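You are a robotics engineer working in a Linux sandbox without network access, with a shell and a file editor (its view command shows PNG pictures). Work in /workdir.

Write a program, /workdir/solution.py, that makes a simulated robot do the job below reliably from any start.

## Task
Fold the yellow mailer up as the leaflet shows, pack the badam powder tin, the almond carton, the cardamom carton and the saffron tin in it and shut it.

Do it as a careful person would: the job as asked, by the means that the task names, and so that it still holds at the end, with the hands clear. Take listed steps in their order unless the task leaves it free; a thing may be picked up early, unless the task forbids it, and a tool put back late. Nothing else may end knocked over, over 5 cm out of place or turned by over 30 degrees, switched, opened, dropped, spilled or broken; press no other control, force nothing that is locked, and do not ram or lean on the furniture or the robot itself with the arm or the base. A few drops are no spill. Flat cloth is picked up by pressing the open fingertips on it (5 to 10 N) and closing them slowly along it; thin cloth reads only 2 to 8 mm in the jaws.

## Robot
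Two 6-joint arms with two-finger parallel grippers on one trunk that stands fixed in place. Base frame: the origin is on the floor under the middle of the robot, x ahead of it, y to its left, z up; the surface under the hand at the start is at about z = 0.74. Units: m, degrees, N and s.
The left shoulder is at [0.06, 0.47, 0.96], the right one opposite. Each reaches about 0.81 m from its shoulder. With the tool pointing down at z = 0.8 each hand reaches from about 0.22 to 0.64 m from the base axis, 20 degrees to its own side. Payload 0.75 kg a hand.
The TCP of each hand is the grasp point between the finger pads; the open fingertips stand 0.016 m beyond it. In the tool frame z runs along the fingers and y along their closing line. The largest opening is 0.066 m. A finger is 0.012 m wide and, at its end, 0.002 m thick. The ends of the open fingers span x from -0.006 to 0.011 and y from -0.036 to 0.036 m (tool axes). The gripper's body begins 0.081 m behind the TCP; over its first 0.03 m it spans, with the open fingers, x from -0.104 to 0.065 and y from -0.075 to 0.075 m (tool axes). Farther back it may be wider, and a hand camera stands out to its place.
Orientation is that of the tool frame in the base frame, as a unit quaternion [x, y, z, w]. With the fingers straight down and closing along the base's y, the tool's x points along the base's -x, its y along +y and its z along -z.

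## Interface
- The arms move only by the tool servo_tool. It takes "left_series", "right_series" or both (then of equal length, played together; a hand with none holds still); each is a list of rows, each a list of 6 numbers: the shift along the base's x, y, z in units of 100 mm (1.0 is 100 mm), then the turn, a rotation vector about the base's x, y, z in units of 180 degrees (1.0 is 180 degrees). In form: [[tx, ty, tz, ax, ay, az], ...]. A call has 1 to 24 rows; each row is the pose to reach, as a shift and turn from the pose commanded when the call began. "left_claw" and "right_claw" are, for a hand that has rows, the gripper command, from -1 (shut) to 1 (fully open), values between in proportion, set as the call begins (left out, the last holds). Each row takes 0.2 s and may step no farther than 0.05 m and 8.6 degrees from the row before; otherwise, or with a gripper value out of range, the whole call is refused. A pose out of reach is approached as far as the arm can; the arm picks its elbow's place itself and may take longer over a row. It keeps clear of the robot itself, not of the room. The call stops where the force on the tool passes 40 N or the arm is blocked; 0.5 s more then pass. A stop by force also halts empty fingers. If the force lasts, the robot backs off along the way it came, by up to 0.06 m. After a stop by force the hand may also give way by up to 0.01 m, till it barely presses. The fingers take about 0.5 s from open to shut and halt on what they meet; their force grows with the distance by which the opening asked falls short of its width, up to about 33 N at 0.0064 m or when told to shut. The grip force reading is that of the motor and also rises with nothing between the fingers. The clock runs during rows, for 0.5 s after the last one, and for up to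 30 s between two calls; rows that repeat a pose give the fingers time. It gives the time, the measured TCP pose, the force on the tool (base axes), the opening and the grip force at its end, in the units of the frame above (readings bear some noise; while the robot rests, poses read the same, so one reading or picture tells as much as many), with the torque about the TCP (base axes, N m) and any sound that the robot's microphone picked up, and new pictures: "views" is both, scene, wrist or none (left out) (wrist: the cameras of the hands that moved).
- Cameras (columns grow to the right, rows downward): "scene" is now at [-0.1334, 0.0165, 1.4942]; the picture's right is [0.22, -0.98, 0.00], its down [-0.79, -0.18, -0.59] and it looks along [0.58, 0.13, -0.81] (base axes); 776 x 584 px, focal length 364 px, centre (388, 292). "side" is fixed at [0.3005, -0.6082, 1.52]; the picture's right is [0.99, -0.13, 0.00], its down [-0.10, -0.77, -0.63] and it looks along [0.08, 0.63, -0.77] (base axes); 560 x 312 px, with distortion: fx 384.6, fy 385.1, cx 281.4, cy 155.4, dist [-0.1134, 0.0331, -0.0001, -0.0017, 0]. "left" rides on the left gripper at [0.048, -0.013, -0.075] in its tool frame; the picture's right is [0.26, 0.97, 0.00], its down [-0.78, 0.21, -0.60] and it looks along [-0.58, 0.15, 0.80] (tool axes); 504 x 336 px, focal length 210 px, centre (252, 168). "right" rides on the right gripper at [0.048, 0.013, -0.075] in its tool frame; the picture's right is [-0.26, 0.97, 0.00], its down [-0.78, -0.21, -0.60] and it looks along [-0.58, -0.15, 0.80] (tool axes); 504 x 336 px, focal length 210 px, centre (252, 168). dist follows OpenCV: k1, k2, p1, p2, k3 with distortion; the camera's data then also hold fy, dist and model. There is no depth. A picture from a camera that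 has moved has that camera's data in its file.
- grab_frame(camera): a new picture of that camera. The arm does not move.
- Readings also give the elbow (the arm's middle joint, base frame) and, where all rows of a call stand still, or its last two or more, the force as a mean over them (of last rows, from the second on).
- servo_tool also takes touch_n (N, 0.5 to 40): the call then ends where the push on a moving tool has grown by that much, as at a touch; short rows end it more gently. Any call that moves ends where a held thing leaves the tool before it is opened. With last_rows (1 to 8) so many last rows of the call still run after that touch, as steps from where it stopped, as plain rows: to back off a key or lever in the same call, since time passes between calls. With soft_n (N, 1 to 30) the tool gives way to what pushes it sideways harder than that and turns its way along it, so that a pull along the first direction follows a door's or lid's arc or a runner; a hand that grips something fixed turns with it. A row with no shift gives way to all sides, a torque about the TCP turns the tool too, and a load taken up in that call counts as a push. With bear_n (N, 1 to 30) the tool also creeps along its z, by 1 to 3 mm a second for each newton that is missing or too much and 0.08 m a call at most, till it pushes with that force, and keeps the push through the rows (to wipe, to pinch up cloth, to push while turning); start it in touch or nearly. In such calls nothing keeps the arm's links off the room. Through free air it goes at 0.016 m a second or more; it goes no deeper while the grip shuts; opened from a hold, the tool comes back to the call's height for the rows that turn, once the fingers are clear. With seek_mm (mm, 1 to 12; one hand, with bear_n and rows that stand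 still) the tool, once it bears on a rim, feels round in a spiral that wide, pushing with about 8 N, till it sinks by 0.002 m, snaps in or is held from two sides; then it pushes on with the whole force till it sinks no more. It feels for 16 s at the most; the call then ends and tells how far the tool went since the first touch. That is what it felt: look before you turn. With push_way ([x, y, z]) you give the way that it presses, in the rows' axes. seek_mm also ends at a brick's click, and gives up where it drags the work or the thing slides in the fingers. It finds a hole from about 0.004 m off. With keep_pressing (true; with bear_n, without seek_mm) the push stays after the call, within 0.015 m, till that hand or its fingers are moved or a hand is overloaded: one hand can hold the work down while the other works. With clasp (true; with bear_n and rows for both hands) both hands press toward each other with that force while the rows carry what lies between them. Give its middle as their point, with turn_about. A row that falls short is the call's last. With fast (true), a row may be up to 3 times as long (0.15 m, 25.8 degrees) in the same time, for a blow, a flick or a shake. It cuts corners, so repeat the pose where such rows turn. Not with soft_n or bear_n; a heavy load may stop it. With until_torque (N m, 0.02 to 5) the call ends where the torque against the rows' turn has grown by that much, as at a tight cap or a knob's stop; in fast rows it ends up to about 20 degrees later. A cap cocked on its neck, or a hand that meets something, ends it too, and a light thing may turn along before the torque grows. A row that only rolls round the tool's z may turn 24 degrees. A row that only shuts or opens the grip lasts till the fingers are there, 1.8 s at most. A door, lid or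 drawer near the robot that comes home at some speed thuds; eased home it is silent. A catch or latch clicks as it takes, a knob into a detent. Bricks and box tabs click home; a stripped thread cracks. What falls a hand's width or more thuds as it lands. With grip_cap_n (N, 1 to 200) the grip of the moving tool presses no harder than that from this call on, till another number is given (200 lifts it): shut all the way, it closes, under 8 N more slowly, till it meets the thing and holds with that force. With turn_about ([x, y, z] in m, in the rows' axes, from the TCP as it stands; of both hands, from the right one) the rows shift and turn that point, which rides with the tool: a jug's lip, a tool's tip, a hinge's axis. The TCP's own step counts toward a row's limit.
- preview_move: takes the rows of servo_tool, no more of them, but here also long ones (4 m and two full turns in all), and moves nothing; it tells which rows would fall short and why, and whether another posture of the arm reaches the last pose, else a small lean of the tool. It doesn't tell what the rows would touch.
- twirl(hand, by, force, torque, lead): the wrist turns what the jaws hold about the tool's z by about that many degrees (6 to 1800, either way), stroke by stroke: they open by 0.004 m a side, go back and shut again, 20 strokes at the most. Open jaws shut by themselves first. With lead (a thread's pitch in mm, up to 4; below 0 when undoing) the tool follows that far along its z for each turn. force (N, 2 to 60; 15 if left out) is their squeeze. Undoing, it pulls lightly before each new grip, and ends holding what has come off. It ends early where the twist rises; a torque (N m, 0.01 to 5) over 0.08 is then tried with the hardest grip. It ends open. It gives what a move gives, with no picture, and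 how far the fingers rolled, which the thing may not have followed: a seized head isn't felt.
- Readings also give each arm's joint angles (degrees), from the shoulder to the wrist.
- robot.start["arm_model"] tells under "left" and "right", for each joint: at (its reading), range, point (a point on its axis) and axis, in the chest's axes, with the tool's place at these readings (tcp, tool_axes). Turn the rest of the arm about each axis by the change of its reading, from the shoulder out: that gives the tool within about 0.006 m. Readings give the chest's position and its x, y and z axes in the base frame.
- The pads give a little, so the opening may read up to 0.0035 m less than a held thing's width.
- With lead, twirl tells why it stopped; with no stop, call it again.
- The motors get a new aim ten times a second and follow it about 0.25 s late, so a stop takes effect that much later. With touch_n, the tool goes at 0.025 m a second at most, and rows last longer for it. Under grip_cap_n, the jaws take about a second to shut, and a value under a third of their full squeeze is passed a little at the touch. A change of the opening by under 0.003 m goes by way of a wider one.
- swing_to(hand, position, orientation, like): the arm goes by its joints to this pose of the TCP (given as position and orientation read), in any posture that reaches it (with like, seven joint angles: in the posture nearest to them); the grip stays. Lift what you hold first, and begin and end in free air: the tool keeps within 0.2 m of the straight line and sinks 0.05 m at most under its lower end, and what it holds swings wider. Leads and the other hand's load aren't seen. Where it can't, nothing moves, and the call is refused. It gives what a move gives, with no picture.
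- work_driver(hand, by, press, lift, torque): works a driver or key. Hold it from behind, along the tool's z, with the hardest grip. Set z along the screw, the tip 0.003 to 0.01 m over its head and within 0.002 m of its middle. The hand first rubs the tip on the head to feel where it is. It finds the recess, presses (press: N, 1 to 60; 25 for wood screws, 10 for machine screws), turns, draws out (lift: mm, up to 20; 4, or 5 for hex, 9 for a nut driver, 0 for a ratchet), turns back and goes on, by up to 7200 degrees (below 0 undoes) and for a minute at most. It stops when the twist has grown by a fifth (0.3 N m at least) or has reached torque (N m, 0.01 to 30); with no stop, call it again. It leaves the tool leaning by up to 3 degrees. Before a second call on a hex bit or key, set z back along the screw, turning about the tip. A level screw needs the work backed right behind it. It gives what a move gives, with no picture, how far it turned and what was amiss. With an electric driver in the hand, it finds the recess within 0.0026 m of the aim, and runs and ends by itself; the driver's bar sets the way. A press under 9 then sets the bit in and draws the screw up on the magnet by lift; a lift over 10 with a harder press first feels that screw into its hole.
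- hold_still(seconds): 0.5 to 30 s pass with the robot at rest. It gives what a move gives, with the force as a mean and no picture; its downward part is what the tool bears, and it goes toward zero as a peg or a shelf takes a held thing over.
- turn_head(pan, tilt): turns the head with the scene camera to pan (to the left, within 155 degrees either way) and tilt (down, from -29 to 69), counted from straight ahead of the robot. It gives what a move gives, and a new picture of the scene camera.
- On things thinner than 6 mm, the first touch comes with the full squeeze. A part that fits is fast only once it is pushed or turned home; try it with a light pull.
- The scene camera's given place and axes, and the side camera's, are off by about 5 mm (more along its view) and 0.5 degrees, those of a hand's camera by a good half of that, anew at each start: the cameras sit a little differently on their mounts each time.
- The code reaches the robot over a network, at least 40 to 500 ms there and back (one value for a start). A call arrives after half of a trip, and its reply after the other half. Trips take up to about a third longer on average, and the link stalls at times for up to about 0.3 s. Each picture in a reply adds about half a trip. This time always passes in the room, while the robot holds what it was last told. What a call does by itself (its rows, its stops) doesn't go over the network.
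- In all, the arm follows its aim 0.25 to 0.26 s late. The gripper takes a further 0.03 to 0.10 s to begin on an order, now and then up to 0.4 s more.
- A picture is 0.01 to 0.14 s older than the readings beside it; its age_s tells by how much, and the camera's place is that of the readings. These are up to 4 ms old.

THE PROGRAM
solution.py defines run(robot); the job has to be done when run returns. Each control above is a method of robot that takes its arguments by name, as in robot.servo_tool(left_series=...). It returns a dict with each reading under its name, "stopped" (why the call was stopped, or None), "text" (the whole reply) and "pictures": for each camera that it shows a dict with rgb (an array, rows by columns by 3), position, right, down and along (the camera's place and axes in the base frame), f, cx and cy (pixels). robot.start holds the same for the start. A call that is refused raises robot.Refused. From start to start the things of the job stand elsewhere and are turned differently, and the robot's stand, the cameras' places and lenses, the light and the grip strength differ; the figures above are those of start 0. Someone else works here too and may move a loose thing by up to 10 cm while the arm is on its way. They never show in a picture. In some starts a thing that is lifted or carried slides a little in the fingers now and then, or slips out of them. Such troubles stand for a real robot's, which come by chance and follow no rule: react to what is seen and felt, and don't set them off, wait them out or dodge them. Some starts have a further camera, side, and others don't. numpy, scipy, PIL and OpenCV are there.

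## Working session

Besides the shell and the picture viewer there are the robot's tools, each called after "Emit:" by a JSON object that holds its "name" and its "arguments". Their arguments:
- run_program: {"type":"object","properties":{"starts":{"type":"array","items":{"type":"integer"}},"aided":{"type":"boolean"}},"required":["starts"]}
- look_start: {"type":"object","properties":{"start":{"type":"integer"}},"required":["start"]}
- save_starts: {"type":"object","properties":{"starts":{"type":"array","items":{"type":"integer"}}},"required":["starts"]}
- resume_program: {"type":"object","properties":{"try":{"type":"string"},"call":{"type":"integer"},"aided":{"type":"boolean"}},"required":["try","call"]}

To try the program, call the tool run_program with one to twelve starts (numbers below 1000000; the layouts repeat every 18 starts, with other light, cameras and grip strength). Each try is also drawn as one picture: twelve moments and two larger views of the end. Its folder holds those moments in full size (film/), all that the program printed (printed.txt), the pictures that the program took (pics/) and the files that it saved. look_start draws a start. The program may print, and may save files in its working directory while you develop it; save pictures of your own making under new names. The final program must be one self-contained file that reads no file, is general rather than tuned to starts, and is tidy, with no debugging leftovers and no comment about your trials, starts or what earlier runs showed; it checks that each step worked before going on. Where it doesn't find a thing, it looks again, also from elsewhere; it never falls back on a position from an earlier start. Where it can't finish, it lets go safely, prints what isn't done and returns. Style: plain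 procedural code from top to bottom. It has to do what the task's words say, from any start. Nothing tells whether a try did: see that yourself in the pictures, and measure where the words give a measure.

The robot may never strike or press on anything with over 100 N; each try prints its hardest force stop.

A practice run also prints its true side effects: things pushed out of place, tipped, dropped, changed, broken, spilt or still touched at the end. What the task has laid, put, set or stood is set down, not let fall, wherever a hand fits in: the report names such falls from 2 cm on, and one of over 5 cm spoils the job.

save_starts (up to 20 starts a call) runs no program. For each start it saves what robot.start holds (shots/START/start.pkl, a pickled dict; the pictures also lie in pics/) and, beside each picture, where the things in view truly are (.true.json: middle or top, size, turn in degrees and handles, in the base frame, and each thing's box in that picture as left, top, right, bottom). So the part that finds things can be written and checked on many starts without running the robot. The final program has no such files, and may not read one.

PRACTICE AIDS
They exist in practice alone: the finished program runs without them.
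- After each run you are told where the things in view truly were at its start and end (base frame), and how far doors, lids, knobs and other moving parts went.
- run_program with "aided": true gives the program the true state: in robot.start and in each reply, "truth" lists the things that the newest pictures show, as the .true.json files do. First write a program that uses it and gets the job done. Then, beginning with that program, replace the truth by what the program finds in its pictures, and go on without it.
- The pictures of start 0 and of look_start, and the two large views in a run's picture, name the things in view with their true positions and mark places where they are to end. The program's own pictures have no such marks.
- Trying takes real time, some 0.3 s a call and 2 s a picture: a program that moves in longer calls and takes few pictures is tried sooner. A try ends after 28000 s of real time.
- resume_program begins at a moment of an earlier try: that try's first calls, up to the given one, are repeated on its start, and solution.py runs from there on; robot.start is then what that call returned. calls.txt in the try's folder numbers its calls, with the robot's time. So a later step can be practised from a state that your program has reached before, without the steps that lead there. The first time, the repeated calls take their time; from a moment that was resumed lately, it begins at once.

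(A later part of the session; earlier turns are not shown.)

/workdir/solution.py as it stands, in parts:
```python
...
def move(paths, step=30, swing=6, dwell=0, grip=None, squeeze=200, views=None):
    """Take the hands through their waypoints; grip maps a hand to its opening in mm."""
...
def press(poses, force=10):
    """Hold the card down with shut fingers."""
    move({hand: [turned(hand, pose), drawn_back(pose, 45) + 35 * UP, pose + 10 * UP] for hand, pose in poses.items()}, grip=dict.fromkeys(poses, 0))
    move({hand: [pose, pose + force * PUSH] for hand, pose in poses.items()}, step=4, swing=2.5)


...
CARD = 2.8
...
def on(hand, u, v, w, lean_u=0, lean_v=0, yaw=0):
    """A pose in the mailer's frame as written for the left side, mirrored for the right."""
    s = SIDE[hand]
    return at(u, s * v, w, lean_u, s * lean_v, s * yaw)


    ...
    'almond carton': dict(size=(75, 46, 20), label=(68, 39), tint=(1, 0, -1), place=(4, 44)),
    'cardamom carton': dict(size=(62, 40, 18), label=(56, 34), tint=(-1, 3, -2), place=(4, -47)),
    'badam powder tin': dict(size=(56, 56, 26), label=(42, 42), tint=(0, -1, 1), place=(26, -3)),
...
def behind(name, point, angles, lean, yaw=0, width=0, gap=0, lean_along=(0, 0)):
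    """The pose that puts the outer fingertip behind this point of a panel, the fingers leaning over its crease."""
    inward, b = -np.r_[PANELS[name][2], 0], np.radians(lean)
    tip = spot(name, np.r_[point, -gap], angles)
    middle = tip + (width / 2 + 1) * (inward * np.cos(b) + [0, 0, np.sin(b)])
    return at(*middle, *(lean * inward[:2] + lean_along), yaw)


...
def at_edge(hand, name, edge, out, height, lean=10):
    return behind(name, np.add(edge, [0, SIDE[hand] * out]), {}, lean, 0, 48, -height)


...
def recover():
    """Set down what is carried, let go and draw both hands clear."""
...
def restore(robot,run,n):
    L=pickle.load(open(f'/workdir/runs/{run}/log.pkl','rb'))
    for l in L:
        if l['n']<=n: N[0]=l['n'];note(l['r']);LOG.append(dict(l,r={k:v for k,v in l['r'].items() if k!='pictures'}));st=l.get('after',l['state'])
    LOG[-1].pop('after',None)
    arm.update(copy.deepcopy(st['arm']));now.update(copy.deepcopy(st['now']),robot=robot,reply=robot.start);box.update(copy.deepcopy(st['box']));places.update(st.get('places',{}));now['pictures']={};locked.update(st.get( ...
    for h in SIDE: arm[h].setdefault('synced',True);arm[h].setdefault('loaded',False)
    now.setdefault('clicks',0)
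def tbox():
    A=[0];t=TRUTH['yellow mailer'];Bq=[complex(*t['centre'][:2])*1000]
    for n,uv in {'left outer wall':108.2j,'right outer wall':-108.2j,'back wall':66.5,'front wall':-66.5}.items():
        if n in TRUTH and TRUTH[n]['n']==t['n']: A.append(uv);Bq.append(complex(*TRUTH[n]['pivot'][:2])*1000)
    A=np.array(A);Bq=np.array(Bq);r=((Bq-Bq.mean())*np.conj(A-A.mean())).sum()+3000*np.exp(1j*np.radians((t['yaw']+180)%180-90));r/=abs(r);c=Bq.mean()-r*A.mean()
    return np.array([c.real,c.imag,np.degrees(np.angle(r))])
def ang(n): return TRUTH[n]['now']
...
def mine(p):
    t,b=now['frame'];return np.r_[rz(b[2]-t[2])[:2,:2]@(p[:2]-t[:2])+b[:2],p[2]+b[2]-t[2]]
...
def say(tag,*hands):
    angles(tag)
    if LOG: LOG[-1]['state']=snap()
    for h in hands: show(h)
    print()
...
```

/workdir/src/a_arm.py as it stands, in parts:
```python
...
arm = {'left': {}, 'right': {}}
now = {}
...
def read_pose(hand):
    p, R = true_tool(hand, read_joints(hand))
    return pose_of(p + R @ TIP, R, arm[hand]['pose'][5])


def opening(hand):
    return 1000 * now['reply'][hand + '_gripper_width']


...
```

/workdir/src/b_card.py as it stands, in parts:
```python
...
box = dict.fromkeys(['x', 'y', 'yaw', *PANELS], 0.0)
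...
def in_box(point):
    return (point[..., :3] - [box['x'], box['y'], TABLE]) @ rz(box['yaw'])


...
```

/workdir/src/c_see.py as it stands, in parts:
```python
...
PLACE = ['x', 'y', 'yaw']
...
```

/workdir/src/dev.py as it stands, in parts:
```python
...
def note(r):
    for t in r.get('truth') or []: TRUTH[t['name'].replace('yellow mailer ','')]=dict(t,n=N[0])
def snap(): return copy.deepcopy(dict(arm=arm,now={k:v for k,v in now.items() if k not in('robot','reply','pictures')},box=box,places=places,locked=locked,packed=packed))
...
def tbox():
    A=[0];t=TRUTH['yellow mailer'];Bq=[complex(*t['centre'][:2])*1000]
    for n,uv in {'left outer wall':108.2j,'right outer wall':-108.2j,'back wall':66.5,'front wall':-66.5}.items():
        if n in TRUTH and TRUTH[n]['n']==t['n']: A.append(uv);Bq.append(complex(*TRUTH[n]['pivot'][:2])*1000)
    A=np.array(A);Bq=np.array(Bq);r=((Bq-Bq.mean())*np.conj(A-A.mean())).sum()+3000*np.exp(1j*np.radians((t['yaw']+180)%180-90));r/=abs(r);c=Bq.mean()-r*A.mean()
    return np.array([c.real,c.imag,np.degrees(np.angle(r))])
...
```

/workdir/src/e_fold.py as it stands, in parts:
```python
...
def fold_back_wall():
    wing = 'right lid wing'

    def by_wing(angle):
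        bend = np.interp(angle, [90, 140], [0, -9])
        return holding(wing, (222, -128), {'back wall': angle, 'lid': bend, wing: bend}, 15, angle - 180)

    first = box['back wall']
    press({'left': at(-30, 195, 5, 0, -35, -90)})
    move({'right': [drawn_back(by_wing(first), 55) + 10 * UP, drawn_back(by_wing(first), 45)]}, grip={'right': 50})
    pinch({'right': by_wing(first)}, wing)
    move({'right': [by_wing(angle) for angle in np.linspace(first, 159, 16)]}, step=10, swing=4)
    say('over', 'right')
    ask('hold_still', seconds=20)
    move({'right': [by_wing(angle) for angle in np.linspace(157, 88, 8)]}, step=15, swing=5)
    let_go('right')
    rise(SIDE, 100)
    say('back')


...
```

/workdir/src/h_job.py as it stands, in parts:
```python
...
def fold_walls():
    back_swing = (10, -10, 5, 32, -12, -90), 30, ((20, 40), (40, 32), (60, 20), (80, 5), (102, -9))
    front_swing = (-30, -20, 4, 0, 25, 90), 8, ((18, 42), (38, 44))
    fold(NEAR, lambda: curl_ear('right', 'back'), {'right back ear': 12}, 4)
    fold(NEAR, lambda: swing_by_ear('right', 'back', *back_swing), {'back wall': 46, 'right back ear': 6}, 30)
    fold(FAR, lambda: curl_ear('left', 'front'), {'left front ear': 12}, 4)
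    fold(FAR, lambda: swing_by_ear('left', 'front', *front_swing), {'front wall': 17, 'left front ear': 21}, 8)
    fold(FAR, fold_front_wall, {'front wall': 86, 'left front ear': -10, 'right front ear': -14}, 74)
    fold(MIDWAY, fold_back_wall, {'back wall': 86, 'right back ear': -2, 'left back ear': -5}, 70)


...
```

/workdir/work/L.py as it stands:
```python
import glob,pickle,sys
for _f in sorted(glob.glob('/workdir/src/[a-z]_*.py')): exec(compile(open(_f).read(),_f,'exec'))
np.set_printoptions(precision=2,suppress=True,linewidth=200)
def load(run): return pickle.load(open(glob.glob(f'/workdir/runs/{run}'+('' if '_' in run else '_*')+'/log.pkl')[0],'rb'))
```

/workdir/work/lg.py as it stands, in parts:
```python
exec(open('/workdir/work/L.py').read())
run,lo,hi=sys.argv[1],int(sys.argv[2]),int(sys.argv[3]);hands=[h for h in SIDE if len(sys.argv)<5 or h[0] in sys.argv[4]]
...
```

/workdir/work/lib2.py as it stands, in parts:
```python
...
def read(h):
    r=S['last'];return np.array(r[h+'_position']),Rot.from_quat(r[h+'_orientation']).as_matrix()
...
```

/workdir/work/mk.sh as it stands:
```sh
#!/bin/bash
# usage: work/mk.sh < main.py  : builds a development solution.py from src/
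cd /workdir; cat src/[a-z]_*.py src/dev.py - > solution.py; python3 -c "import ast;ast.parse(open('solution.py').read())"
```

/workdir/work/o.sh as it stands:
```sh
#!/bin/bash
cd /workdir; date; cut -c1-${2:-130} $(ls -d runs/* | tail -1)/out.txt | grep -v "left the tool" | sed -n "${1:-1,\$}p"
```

```bash
cd /workdir && cat work/lg.py; cat > work/q.py <<'E'
exec(open('work/L.py').read())
L=load('081_start212');T={}
for l in L:
    for t in l['r'].get('truth') or []: T[t['name'].replace('yellow mailer ','')]=dict(t,n=l['n'])
    if 342<=l['n']<=356:
        r=l['r'];m=T['yellow mailer'];print(l['n'],round(r['clock']),m['n'],np.array(m['centre'])*1000,m['yaw'],m['tilt'],'card',T['cardamom carton']['n'],np.array(T['cardamom carton']['centre'])*1000,l['state']['arm']['right']['pose'].round(),T['back wall']['now'],T['lid']['now'],T['right lid wing']['now'])
print({k:round(v) for k,v in L[345]['state']['box'].items() if k in PLACE+['back wall','lid']})
L=load('081_start204');T={}
for l in L:
    for t in l['r'].get('truth') or []: T[t['name'].replace('yellow mailer ','')]=dict(t,n=l['n'])
    if l['n'] in (54,55,56,64,73):
        st=l.get('after',l['state']);arm.update(st['arm']);box.update(st['box']);now['reply']=l['r']
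        print(l['n'],in_box(arm['right']['pose']),in_box(read_pose('right')),l['r']['right_wrist_force'],opening('right'),'L',in_box(read_pose('left')),T['yellow mailer']['centre'])
print(arm['right']['errors'],arm['left']['errors'])
E
python3 work/q.py
```

```text
exec(open('/workdir/work/L.py').read())
run,lo,hi=sys.argv[1],int(sys.argv[2]),int(sys.argv[3]);hands=[h for h in SIDE if len(sys.argv)<5 or h[0] in sys.argv[4]]
np.set_printoptions(precision=1)
for l in load(run):
    if not lo<=l['n']<=hi or 'clock' not in l['r']: continue
    arm.update(l.get('after',l['state'])['arm']);box.update(l['state']['box']);now['reply']=r=l['r']
    s='%d t%.0f'%(l['n'],r['clock'])
    for h in hands: s+=' |%s %s off%s F%s w%.0f'%(h[0],in_box(arm[h]['pose']).round().astype(int),in_box(read_pose(h))-in_box(arm[h]['pose']),np.round(r[h+'_wrist_force']).astype(int),opening(h))
    s+=' | '+' '.join(''.join(w[0] for w in t['name'].split()[2:])+':%.0f'%t['now'] for t in sorted(r.get('truth') or [],key=lambda t:t['name']) if abs(t.get('now',0))>1.9)
    print(' '.join(s.replace('[ ','[').split()))
342 997 342 [424.   1. 741.] -88.0 0 card 342 [ 512. -278.  749.] [ 524. -263.  786.   -5.  -14.   70.    0.] 87.0 1.8 -0.8
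343 1000 343 [424.   1. 741.] -88.0 0 card 343 [ 512. -278.  749.] [ 521. -273.  747.   -5.  -14.   70.    0.] 87.0 1.8 -0.8
344 1001 344 [424.   1. 741.] -88.0 0 card 344 [ 513. -277.  789.] [ 521. -273.  747.   -5.  -14.   70.    0.] 87.0 1.8 -0.8
345 1006 345 [405.  11. 741.] -98.0 0 card 345 [ 382. -290.  788.] [ 521. -273.  785.   -5.  -14.   70.    0.] 87.0 1.8 1.3
346 1007 346 [405.  11. 741.] -98.0 0 card 346 [ 382. -290.  788.] [ 392. -286.  785.   13.   -1.  171.    0.] 87.0 1.8 1.3
347 1009 347 [405.  11. 741.] -98.0 0 card 347 [ 431. -174.  835.] [ 392. -286.  785.   15.    1.  182.    0.] 87.0 3.4 1.3
348 1011 348 [388. 113. 741.] -91.0 0 card 348 [427. -47. 831.] [ 442. -169.  829.   15.    1.  182.    0.] 87.0 3.4 1.4
349 1012 349 [388. 113. 741.] -91.0 0 card 349 [427. -45. 778.] [437. -41. 829.  15.   1. 182.   0.] 87.0 3.3 1.4
350 1014 350 [388. 113. 741.] -91.0 0 card 350 [426. -46. 752.] [437. -41. 750.  15.   1. 182.   0.] 87.0 3.3 1.4
351 1015 351 [388. 115. 741.] -91.0 0 card 351 [426. -46. 749.] [437. -41. 750.  15.   1. 182.   0.] 87.0 3.1 1.4
352 1017 352 [388. 115. 741.] -91.0 0 card 352 [426. -46. 749.] [437. -41. 750.  15.   1. 182.   0.] 87.0 3.1 1.4
353 1018 353 [387. 125. 743.] -91.0 1 card 353 [426. -46. 749.] [437. -41. 838.  15.   1. 182.   0.] 87.0 2.1 0.8
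354 1022 354 [395. 124. 741.] -87.0 0 card 354 [426. -55. 749.] [436.  -5. 791.  15.   1. 182.   0.] 87.0 2.1 -1.5
355 1024 355 [395. 124. 741.] -87.0 0 card 355 [426. -56. 749.] [437. -29. 751.  15.   1. 182.   0.] 87.0 2.1 -1.5
356 1029 356 [398. 116. 741.] -90.0 0 card 356 [426. -56. 749.] [ 429. -210.  880.   -0.   14.   92.    0.] 87.0 1.8 -1.5
{'x': 432, 'y': 6, 'yaw': 2, 'back wall': 86, 'lid': 0}
54 [  96.   -147.58   12.34] [  96.58 -149.01   13.41] [4.3, 1.2, 4.0] 47.9 L [96.28 47.67  5.12] [0.337, 0.002, 0.742]
55 [  96.   -135.58    3.84] [  97.09 -143.52    3.86] [-17.9, -17.6, 7.9] 49.0 L [96.39 47.77  5.02] [0.337, 0.002, 0.742]
56 [  96.   -128.69   35.57] [  97.14 -129.01   35.51] [13.8, 10.9, -5.3] 47.800000000000004 L [96.38 47.67  5.12] [0.337, 0.002, 0.742]
64 [  96.   -135.58    3.84] [  96.39 -142.53    3.64] [-16.7, -17.1, 8.1] 49.099999999999994 L [97.54 48.26  5.15] [0.337, 0.002, 0.742]
73 [  96.   -135.58    3.84] [  95.79 -143.2     3.75] [-18.4, -18.8, 9.7] 49.3 L [97.91 48.45  5.13] [0.338, 0.002, 0.742]
[ 0.72  0.37 -0.66 -2.42 -1.47  1.81 -6.17 -2.52  0.27  2.25 -1.89 -3.31 -0.04 -0.25  0.02] [-1.05 -0.35  0.6   3.17 -0.29 -0.72  5.46 -4.16  0.11  1.05  0.52 -0.23 -0.3   0.   -0.01]
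```

```bash
cd /workdir && cat > work/cu.py <<'E'
exec(open('work/L.py').read())
np.set_printoptions(precision=1)
for d in sorted(sum([glob.glob(f'runs/{r}_*') for r in sys.argv[1:]],[])):
    L=load(d[5:]);T={};out=[]
    for k,l in enumerate(L):
        st=l.get('after',l['state']);arm.update(st['arm']);box.update(st['box']);now['reply']=l['r']
        for h,ear in (('right','right back ear'),('left','left front ear')):
            p=in_box(arm[h]['pose'])
            if 'clock' in l['r'] and p[2]<6.5 and 128<abs(p[1])<140 and abs(abs(p[0])-96)<1 and np.hypot(*arm[h]['pose'][3:5])<15:
                q=in_box(read_pose(h));res=[t['now'] for m in L[k+1:k+3] for t in m['r'].get('truth') or [] if t['name'].endswith(ear)]
                out.append('%s v%.1f z%.1f F%.0f,%.0f w%.1f>%s'%(h[0],abs(q[1])+24.6-166.2,q[2]-4.34,abs(l['r'][h+'_wrist_force'][1]),l['r'][h+'_wrist_force'][2],opening(h)-48,np.round(res).astype(int)))
    print(d[5:].replace('_start',' '),' | '.join(out))
E
python3 work/cu.py 071 072 073 081
```

```text
071 0 r v0.7 z-0.2 F16,8 w0.8>[5 5] | l v0.8 z-1.1 F17,10 w0.6>[28  8]
071 10 r v0.8 z-0.3 F17,9 w0.9>[24 38] | l v1.3 z0.2 F20,13 w1.1>[24 37]
071 12 r v0.1 z-0.2 F17,7 w1.1>[25  7] | l v1.4 z-1.0 F22,12 w1.9>[24  6]
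071 3 r v0.9 z-0.6 F17,8 w0.6>[26  7] | l v1.2 z-0.8 F19,8 w1.0>[27 37]
071 5 r v0.7 z-0.3 F17,8 w1.3>[25 37] | l v0.9 z-0.5 F19,10 w1.9>[23 35]
071 8 
072 109 r v-0.2 z-0.2 F17,8 w1.2>[0 0] | r v-0.2 z-0.4 F17,9 w1.4>[0 0] | r v-0.2 z-0.4 F16,9 w1.3>[5 5] | l v1.9 z-1.2 F19,10 w2.0>[24 36]
072 110 r v0.8 z-1.0 F18,9 w1.1>[4 4] | l v0.7 z0.3 F17,8 w1.2>[24 36]
072 112 r v0.9 z-0.9 F16,8 w0.9>[6 6] | l v0.9 z-2.4 F18,6 w0.9>[7 7]
072 115 r v1.9 z-0.7 F17,9 w0.7>[26  7] | l v1.5 z-0.5 F22,13 w1.2>[23 38]
072 116 r v1.5 z-1.0 F18,8 w1.2>[25 37] | l v0.5 z-0.4 F19,11 w1.5>[24 37]
072 117 r v1.6 z-0.9 F19,8 w1.0>[24  6] | l v0.5 z-0.5 F18,12 w1.1>[23 36]
073 109 r v0.3 z-0.2 F17,10 w1.3>[0 0] | r v0.5 z-0.2 F16,8 w1.1>[4 4] | r v0.1 z-0.2 F18,10 w1.5>[34 44] | l v1.5 z-0.9 F20,13 w2.3>[22  7]
073 110 r v-0.0 z-0.8 F17,8 w1.1>[3 3] | r v-0.5 z-0.5 F16,7 w1.1>[31 42] | l v0.9 z-0.3 F18,8 w1.4>[25 36]
073 112 r v0.8 z-0.9 F17,10 w1.2>[25  6] | l v0.8 z-1.7 F19,8 w1.1>[26 38]
073 115 r v2.1 z-0.8 F18,11 w0.6>[26 39] | l v1.5 z-0.4 F21,14 w1.5>[23  7]
073 116 r v1.4 z-0.8 F18,10 w1.1>[25 38] | l v0.3 z-0.4 F19,11 w0.7>[26 39]
073 117 r v1.3 z-0.5 F20,10 w0.9>[24  6] | l v0.3 z-0.4 F18,9 w1.2>[24 36] | l v-3.9 z-0.0 F12,5 w0.2>[35 42]
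081 203 r v0.6 z-1.1 F14,6 w0.9>[26  7] | l v0.4 z-1.3 F21,12 w1.8>[25 38]
081 204 r v1.9 z-0.5 F18,8 w1.0>[0 0] | r v0.9 z-0.7 F17,8 w1.1>[0 0] | r v1.6 z-0.6 F19,10 w1.3>[0 0]
081 209 r v0.5 z-0.6 F18,8 w1.1>[0 0] | r v0.6 z-0.3 F16,5 w0.7>[4 4] | l v0.1 z-1.0 F17,9 w1.1>[23  6]
081 211 r v1.1 z0.5 F18,11 w1.5>[24 37] | l v1.0 z-0.2 F21,12 w1.3>[24 37]
081 212 r v1.3 z-0.7 F16,7 w0.4>[1 1] | r v1.1 z-0.7 F18,8 w0.6>[34 43] | l v-0.5 z-0.4 F17,8 w1.0>[3 3] | l v-1.4 z-0.3 F16,8 w0.5>[33 43]
081 213 r v0.6 z-0.9 F15,8 w1.0>[26  7] | l v1.0 z-0.7 F20,13 w1.2>[24 38]
081 214 r v1.6 z-0.7 F18,10 w1.5>[25  6] | l v1.4 z0.2 F20,14 w1.7>[24 35]
081 215 r v0.6 z-0.1 F18,9 w1.2>[6 6] | l v0.5 z-1.2 F18,8 w1.0>[23 36]
```

```bash
cd /workdir && cat > work/curl_main.py <<'E'
def trial(over=6,lean=10,step=1.5,z=-0.5,yaw=0,u=96):
    hand,name,edge='right','right back ear',(u,-166.2)
    box.update(zip(PLACE,mine(tbox())+E0))
    P=lambda out,h: behind(name,np.add(edge,[0,-out]),{},lean,yaw,48,-h)
    move({hand:P(6,8)},grip={hand:48});move({hand:[P(5,z),P(-over,z)]},step=3)
    move({hand:P(-over-1,11)},step=step);a=ang(name)
    move({hand:P(8,11)},step=8)
    return round(a)
def main(robot):
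    global E0
    restore(robot,RUN,CALL);E0=np.array([box[k] for k in PLACE])-mine(tbox())
    press({'left': on('left', 96, 50, CARD, 0, -20, -90)})
    move({'right':at_edge('right','right back ear',(96,-166.2),6,90)},grip={'right':48})
    R=[[] for v in V]
    for rep in range(REPS):
        for v,r in zip(V,R):
            try: r.append(trial(**v))
            except Failed as e:
                r.append('S');recover();press({'left': on('left', 96, 50, CARD, 0, -20, -90)})
        say('rep')
    for v,r in zip(V,R): print(v,r)
E
(echo "RUN,CALL,REPS='081_start204',51,4;V=[{},dict(step=.6),dict(over=10),dict(lean=17),dict(lean=3),dict(z=.7),dict(z=-2),dict(over=3),dict(lean=24)]"; cat work/curl_main.py) | work/mk.sh; grep -c 'def trial' solution.py
```

```text
1
```

Emit:
{"name": "resume_program", "arguments": {"try": "081_start204", "call": 51, "aided": true}}

```text
start 204: the program ran to its end; ended at 402 s after 147 calls; force stops 0; side effects: gift box back is still touched; picture: runs/082_start204/film.png
truly, at the start (base frame, m): yellow mailer middle [0.31, -0.021, 0.741], turned -79.0 degrees; badam powder tin middle [0.255, 0.283, 0.753], turned -114.0 degrees; yellow mailer inside top [0.314, -0.02, 0.743], turned -79.0 degrees; almond carton middle [0.404, 0.254, 0.75], turned -47.0 degrees; cardamom carton middle [0.474, -0.194, 0.749], turned -117.0 degrees; saffron tin middle [0.357, -0.337, 0.748], turned -53.0 degrees; yellow mailer right outer wall middle [0.337, -0.158, 0.741], turned to 0.0 degrees (shut 90.0, open 0.0); yellow mailer right wall top middle [0.344, -0.193, 0.741], turned to 0.0 degrees (shut 90.0, open 0.0); yellow mailer right front ear middle [0.241, -0.172, 0.741], turned to -0.0 degrees (shut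 90.0, open 0.0); yellow mailer right inner wall middle [0.35, -0.226, 0.741], turned to 0.0 degrees (shut 90.0, open 0.0); yellow mailer right back ear middle [0.431, -0.135, 0.741], turned to 0.0 degrees (shut 90.0, open 0.0); yellow mailer front wall middle [0.214, -0.04, 0.741], turned to 0.0 degrees (shut 90.0, open 0.0); yellow mailer back wall middle [0.407, -0.002, 0.741], turned to -0.0 degrees (shut 90.0, open 0.0); yellow mailer left outer wall middle [0.284, 0.116, 0.741], turned to 0.0 degrees (shut 90.0, open 0.0); yellow mailer left wall top middle [0.277, 0.151, 0.741], turned to 0.0 degrees (shut 90.0, open 0.0); yellow mailer left inner wall middle [0.271, 0.184, 0.741], turned to 0.0 degrees (shut 90.0, open 0.0)
truly, at the end (base frame, m): yellow mailer middle [0.345, -0.002, 0.742], turned -85.0 degrees; badam powder tin middle [0.255, 0.283, 0.753], turned -114.0 degrees; yellow mailer inside top [0.349, -0.002, 0.743], turned -85.0 degrees; almond carton middle [0.353, 0.306, 0.75], turned -89.0 degrees; cardamom carton middle [0.507, -0.288, 0.749], turned -89.0 degrees; saffron tin middle [0.357, -0.337, 0.748], turned -53.0 degrees; yellow mailer right back ear middle [0.454, -0.127, 0.742], turned to 0.4 degrees (shut 90.0, open 0.0); yellow mailer back wall middle [0.443, 0.007, 0.741], turned to 0.0 degrees (shut 90.0, open 0.0); yellow mailer left back ear middle [0.429, 0.141, 0.742], turned to 0.2 degrees (shut 90.0, open 0.0); yellow mailer right wall top middle [0.362, -0.176, 0.742], turned to 0.2 degrees (shut 90.0, open 0.0); yellow mailer right outer wall middle [0.359, -0.142, 0.742], turned to -0.0 degrees (shut 90.0, open 0.0); yellow mailer right lid wing middle [0.552, -0.104, 0.742], turned to 0.1 degrees (shut 90.0, open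 0.0); yellow mailer lid middle [0.539, 0.016, 0.741], turned to 0.0 degrees (shut 90.0, open 0.0); yellow mailer right inner wall middle [0.365, -0.211, 0.742], turned to -0.0 degrees (shut 90.0, open 0.0); yellow mailer left lid wing middle [0.529, 0.136, 0.742], turned to 0.2 degrees (shut 90.0, open 0.0); yellow mailer left outer wall middle [0.332, 0.137, 0.742], turned to 0.0 degrees (shut 90.0, open 0.0)
truly, parts that move: yellow mailer right outer wall turns from 90 (shut) to 0 (open) degrees: 0 at the start, 0 to 0 on the way, -0 at the end; yellow mailer right wall top turns from 90 (shut) to 0 (open) degrees: 0 at the start, 0 to 0.3 on the way, 0.2 at the end; yellow mailer right front ear turns from 90 (shut) to 0 (open) degrees: -0 at the start, -0 to -0 on the way, 0 at the end; yellow mailer right inner wall turns from 90 (shut) to 0 (open) degrees: 0 at the start, 0 to 0 on the way, -0 at the end; yellow mailer right back ear turns from 90 (shut) to 0 (open) degrees: 0 at the start, 0 to 7.7 on the way, 0.4 at the end; yellow mailer front wall turns from 90 (shut) to 0 (open) degrees: 0 at the start, 0 to 0 on the way, 0 at the end; yellow mailer back wall turns from 90 (shut) to 0 (open) degrees: -0 at the start, -0 to -0 on the way, 0 at the end; yellow mailer left outer wall turns from 90 (shut) to 0 (open) degrees: 0 at the start, 0 to 0 on the way, 0 at the end
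```

```bash
cd /workdir && work/o.sh 1,40 150
```

```text
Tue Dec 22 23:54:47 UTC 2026
90 rep x:339 yaw:2 
126 rep x:341 
162 rep x:343 yaw:4 
198 rep x:345 y:-2 
{} [7, 6, 7, 7]
{'step': 0.6} [7, 7, 7, 6]
{'over': 10} [6, 4, 6, 5]
{'lean': 17} [6, 6, 6, 6]
{'lean': 3} [6, 7, 7, 7]
{'z': 0.7} [6, 6, 6, 7]
{'z': -2} [8, 6, 7, 7]
{'over': 3} [7, 6, 7, 7]
{'lean': 24} [7, 7, 0, 7]
```

```bash
cd /workdir && python3 - <<'E'
s=open('work/curl_main.py').read()
a=s.index('def main')
s='''def trial(over=6,lean=10,step=1.5,z=-0.5,yaw=0,u=96,dl=2,top=18,inward=2):
    hand,name,edge='right','right back ear',(u,-166.2)
    box.update(zip(PLACE,mine(tbox())+E0))
    P=lambda out,h,d=0: behind(name,np.add(edge,[0,-out]),{},lean+d,yaw,48,-h)
    move({hand:[P(6,60),P(6,8)]},grip={hand:48});move({hand:[P(5,z),P(-over,z)]},step=3)
    move({hand:[P(-over-1,10),P(-over-1-inward,top,dl)]},step=step);a=ang(name)
    move({hand:P(8,top)},step=8)
    return round(a)
'''+s[a:]
open('work/curl_main.py','w').write(s)
E
(echo "RUN,CALL,REPS='081_start204',51,5;V=[{},dict(dl=0),dict(step=.6),dict(over=10),dict(over=3),dict(lean=3,dl=0),dict(lean=3,dl=0,step=.7),dict(step=4)]"; cat work/curl_main.py) | work/mk.sh; grep -c 'inward=2' solution.py
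```

```text
1
```

Emit:
{"name": "resume_program", "arguments": {"try": "081_start204", "call": 51, "aided": true}}

```text
start 204: the program ran to its end; ended at 533 s after 173 calls; force stops 0; side effects: gift box back is still touched; picture: runs/083_start204/film.png
truly, at the start (base frame, m): yellow mailer middle [0.31, -0.021, 0.741], turned -79.0 degrees; badam powder tin middle [0.255, 0.283, 0.753], turned -114.0 degrees; yellow mailer inside top [0.314, -0.02, 0.743], turned -79.0 degrees; almond carton middle [0.404, 0.254, 0.75], turned -47.0 degrees; cardamom carton middle [0.474, -0.194, 0.749], turned -117.0 degrees; saffron tin middle [0.357, -0.337, 0.748], turned -53.0 degrees; yellow mailer right outer wall middle [0.337, -0.158, 0.741], turned to 0.0 degrees (shut 90.0, open 0.0); yellow mailer right wall top middle [0.344, -0.193, 0.741], turned to 0.0 degrees (shut 90.0, open 0.0); yellow mailer right front ear middle [0.241, -0.172, 0.741], turned to -0.0 degrees (shut 90.0, open 0.0); yellow mailer right inner wall middle [0.35, -0.226, 0.741], turned to 0.0 degrees (shut 90.0, open 0.0); yellow mailer right back ear middle [0.431, -0.135, 0.741], turned to 0.0 degrees (shut 90.0, open 0.0); yellow mailer front wall middle [0.214, -0.04, 0.741], turned to 0.0 degrees (shut 90.0, open 0.0); yellow mailer back wall middle [0.407, -0.002, 0.741], turned to -0.0 degrees (shut 90.0, open 0.0); yellow mailer left outer wall middle [0.284, 0.116, 0.741], turned to 0.0 degrees (shut 90.0, open 0.0); yellow mailer left wall top middle [0.277, 0.151, 0.741], turned to 0.0 degrees (shut 90.0, open 0.0); yellow mailer left inner wall middle [0.271, 0.184, 0.741], turned to 0.0 degrees (shut 90.0, open 0.0)
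truly, at the end (base frame, m): yellow mailer middle [0.348, -0.005, 0.742], turned -83.0 degrees; badam powder tin middle [0.255, 0.283, 0.753], turned -114.0 degrees; yellow mailer inside top [0.352, -0.004, 0.743], turned -83.0 degrees; almond carton middle [0.353, 0.306, 0.75], turned -89.0 degrees; cardamom carton middle [0.507, -0.288, 0.749], turned -89.0 degrees; saffron tin middle [0.357, -0.337, 0.748], turned -53.0 degrees; yellow mailer right back ear middle [0.461, -0.126, 0.746], turned to 9.5 degrees (shut 90.0, open 0.0); yellow mailer back wall middle [0.445, 0.008, 0.741], turned to 0.0 degrees (shut 90.0, open 0.0); yellow mailer left back ear middle [0.427, 0.141, 0.742], turned to 0.2 degrees (shut 90.0, open 0.0); yellow mailer right outer wall middle [0.365, -0.143, 0.742], turned to -0.0 degrees (shut 90.0, open 0.0); yellow mailer right wall top middle [0.37, -0.178, 0.742], turned to 0.2 degrees (shut 90.0, open 0.0); yellow mailer right lid wing middle [0.558, -0.1, 0.742], turned to 0.1 degrees (shut 90.0, open 0.0); yellow mailer lid middle [0.541, 0.02, 0.741], turned to 0.0 degrees (shut 90.0, open 0.0); yellow mailer right inner wall middle [0.374, -0.212, 0.742], turned to -0.0 degrees (shut 90.0, open 0.0); yellow mailer left lid wing middle [0.528, 0.139, 0.742], turned to 0.2 degrees (shut 90.0, open 0.0); yellow mailer left outer wall middle [0.331, 0.134, 0.742], turned to 0.0 degrees (shut 90.0, open 0.0)
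truly, parts that move: yellow mailer right outer wall turns from 90 (shut) to 0 (open) degrees: 0 at the start, 0 to 0 on the way, -0 at the end; yellow mailer right wall top turns from 90 (shut) to 0 (open) degrees: 0 at the start, 0 to 0.3 on the way, 0.2 at the end; yellow mailer right front ear turns from 90 (shut) to 0 (open) degrees: -0 at the start, -0 to -0 on the way, 0 at the end; yellow mailer right inner wall turns from 90 (shut) to 0 (open) degrees: 0 at the start, 0 to 0 on the way, -0 at the end; yellow mailer right back ear turns from 90 (shut) to 0 (open) degrees: 0 at the start, 0 to 29 on the way, 9.5 at the end; yellow mailer front wall turns from 90 (shut) to 0 (open) degrees: 0 at the start, 0 to 0 on the way, 0 at the end; yellow mailer back wall turns from 90 (shut) to 0 (open) degrees: -0 at the start, -0 to -0 on the way, 0 at the end; yellow mailer left outer wall turns from 90 (shut) to 0 (open) degrees: 0 at the start, 0 to 0 on the way, 0 at the end
```

```bash
cd /workdir && work/o.sh 1,40 150
```

```text
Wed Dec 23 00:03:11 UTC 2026
88 rep x:341 yaw:3 
122 rep x:344 y:-2 yaw:5 
156 rep rbe:3 x:347 
190 rep rbe:8 y:-4 yaw:7 
224 rep  
{} [13, 0, 14, 18, 25]
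{'dl': 0} [13, 13, 14, 19, 27]
{'step': 0.6} [0, 14, 15, 22, 25]
{'over': 10} [13, 12, 15, 22, 29]
{'over': 3} [0, 1, 17, 23, 23]
{'lean': 3, 'dl': 0} [13, 14, 3, 15, 15]
{'lean': 3, 'dl': 0, 'step': 0.7} [14, 1, 8, 15, 15]
{'step': 4} [13, 14, 18, 24, 26]
```

```bash
cd /workdir && wc -l src/*.py && cat work/full.sh work/mk.sh work/final.py work/ed.py work/o.sh
```

```text
  260 src/a_arm.py
   79 src/b_card.py
  250 src/c_see.py
  213 src/d_goods.py
   77 src/dev.py
  286 src/e_fold.py
   72 src/g_lid.py
  146 src/h_job.py
 1383 total
#!/bin/bash
/workdir/work/mk.sh <<'X'
def main(robot):
    note(robot.start);job(robot);ask('hold_still',seconds=30);peek();say('end')
X
#!/bin/bash
# usage: work/mk.sh < main.py  : builds a development solution.py from src/
cd /workdir; cat src/[a-z]_*.py src/dev.py - > solution.py; python3 -c "import ast;ast.parse(open('solution.py').read())"
import glob,re,ast
s=''.join(open(f).read().rstrip()+'\n\n\n' for f in sorted(glob.glob('/workdir/src/[a-z]_*.py')))
s=re.sub(r"(?m)^ *(say|mark|seen|sighted|anchor|goods)\(.*\)\n",'',s)
s=re.sub(r"(?m)^ *now\['match'\] = .*\n",'',s).replace("now['quality'] = ",'')
s=s.replace("except Failed as trouble:\n                recover()","except Failed:\n                recover()").replace('def job(robot)','def run(robot)')
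ast.parse(s);open('/workdir/solution.py','w').write(s.rstrip()+'\n');print(s.count('\n'),'lines')
def sub(f,*pairs):
    f='/workdir/src/'+f+'.py';s=open(f).read()
    for a,b in pairs:
        assert a in s,(f,a)
        s=s.replace(a,b)
    open(f,'w').write(s)
def redef(f,text):
    import re
    f='/workdir/src/'+f+'.py';s=open(f).read()
    for block in re.split(r'(?m)^(?=def )',text):
        if not block.strip(): continue
        name=re.match(r'def (\w+)',block)[1];block=block.rstrip()+'\n\n\n'
        m=re.search(r'(?ms)^def %s\(.*?(?=^\S|\Z)'%name+'',s.replace('def '+name+'(','def '+name+'(',1))
        if m: s=s[:m.start()]+block+s[m.end():];last=m.start()+len(block)
        else:
            last=locals().get('last',len(s));s=s[:last]+block+s[last:];last+=len(block)
    open(f,'w').write(s)
def drop(f,*names):
    import re
    p=f'/workdir/src/{f}.py';s=open(p).read()
    for n in names: s=re.sub(r'(?ms)^def %s\(.*?(?=^\S|\Z)'%n,'',s,count=1)
    open(p,'w').write(s)
#!/bin/bash
cd /workdir; date; cut -c1-${2:-130} $(ls -d runs/* | tail -1)/out.txt | grep -v "left the tool" | sed -n "${1:-1,\$}p"
```

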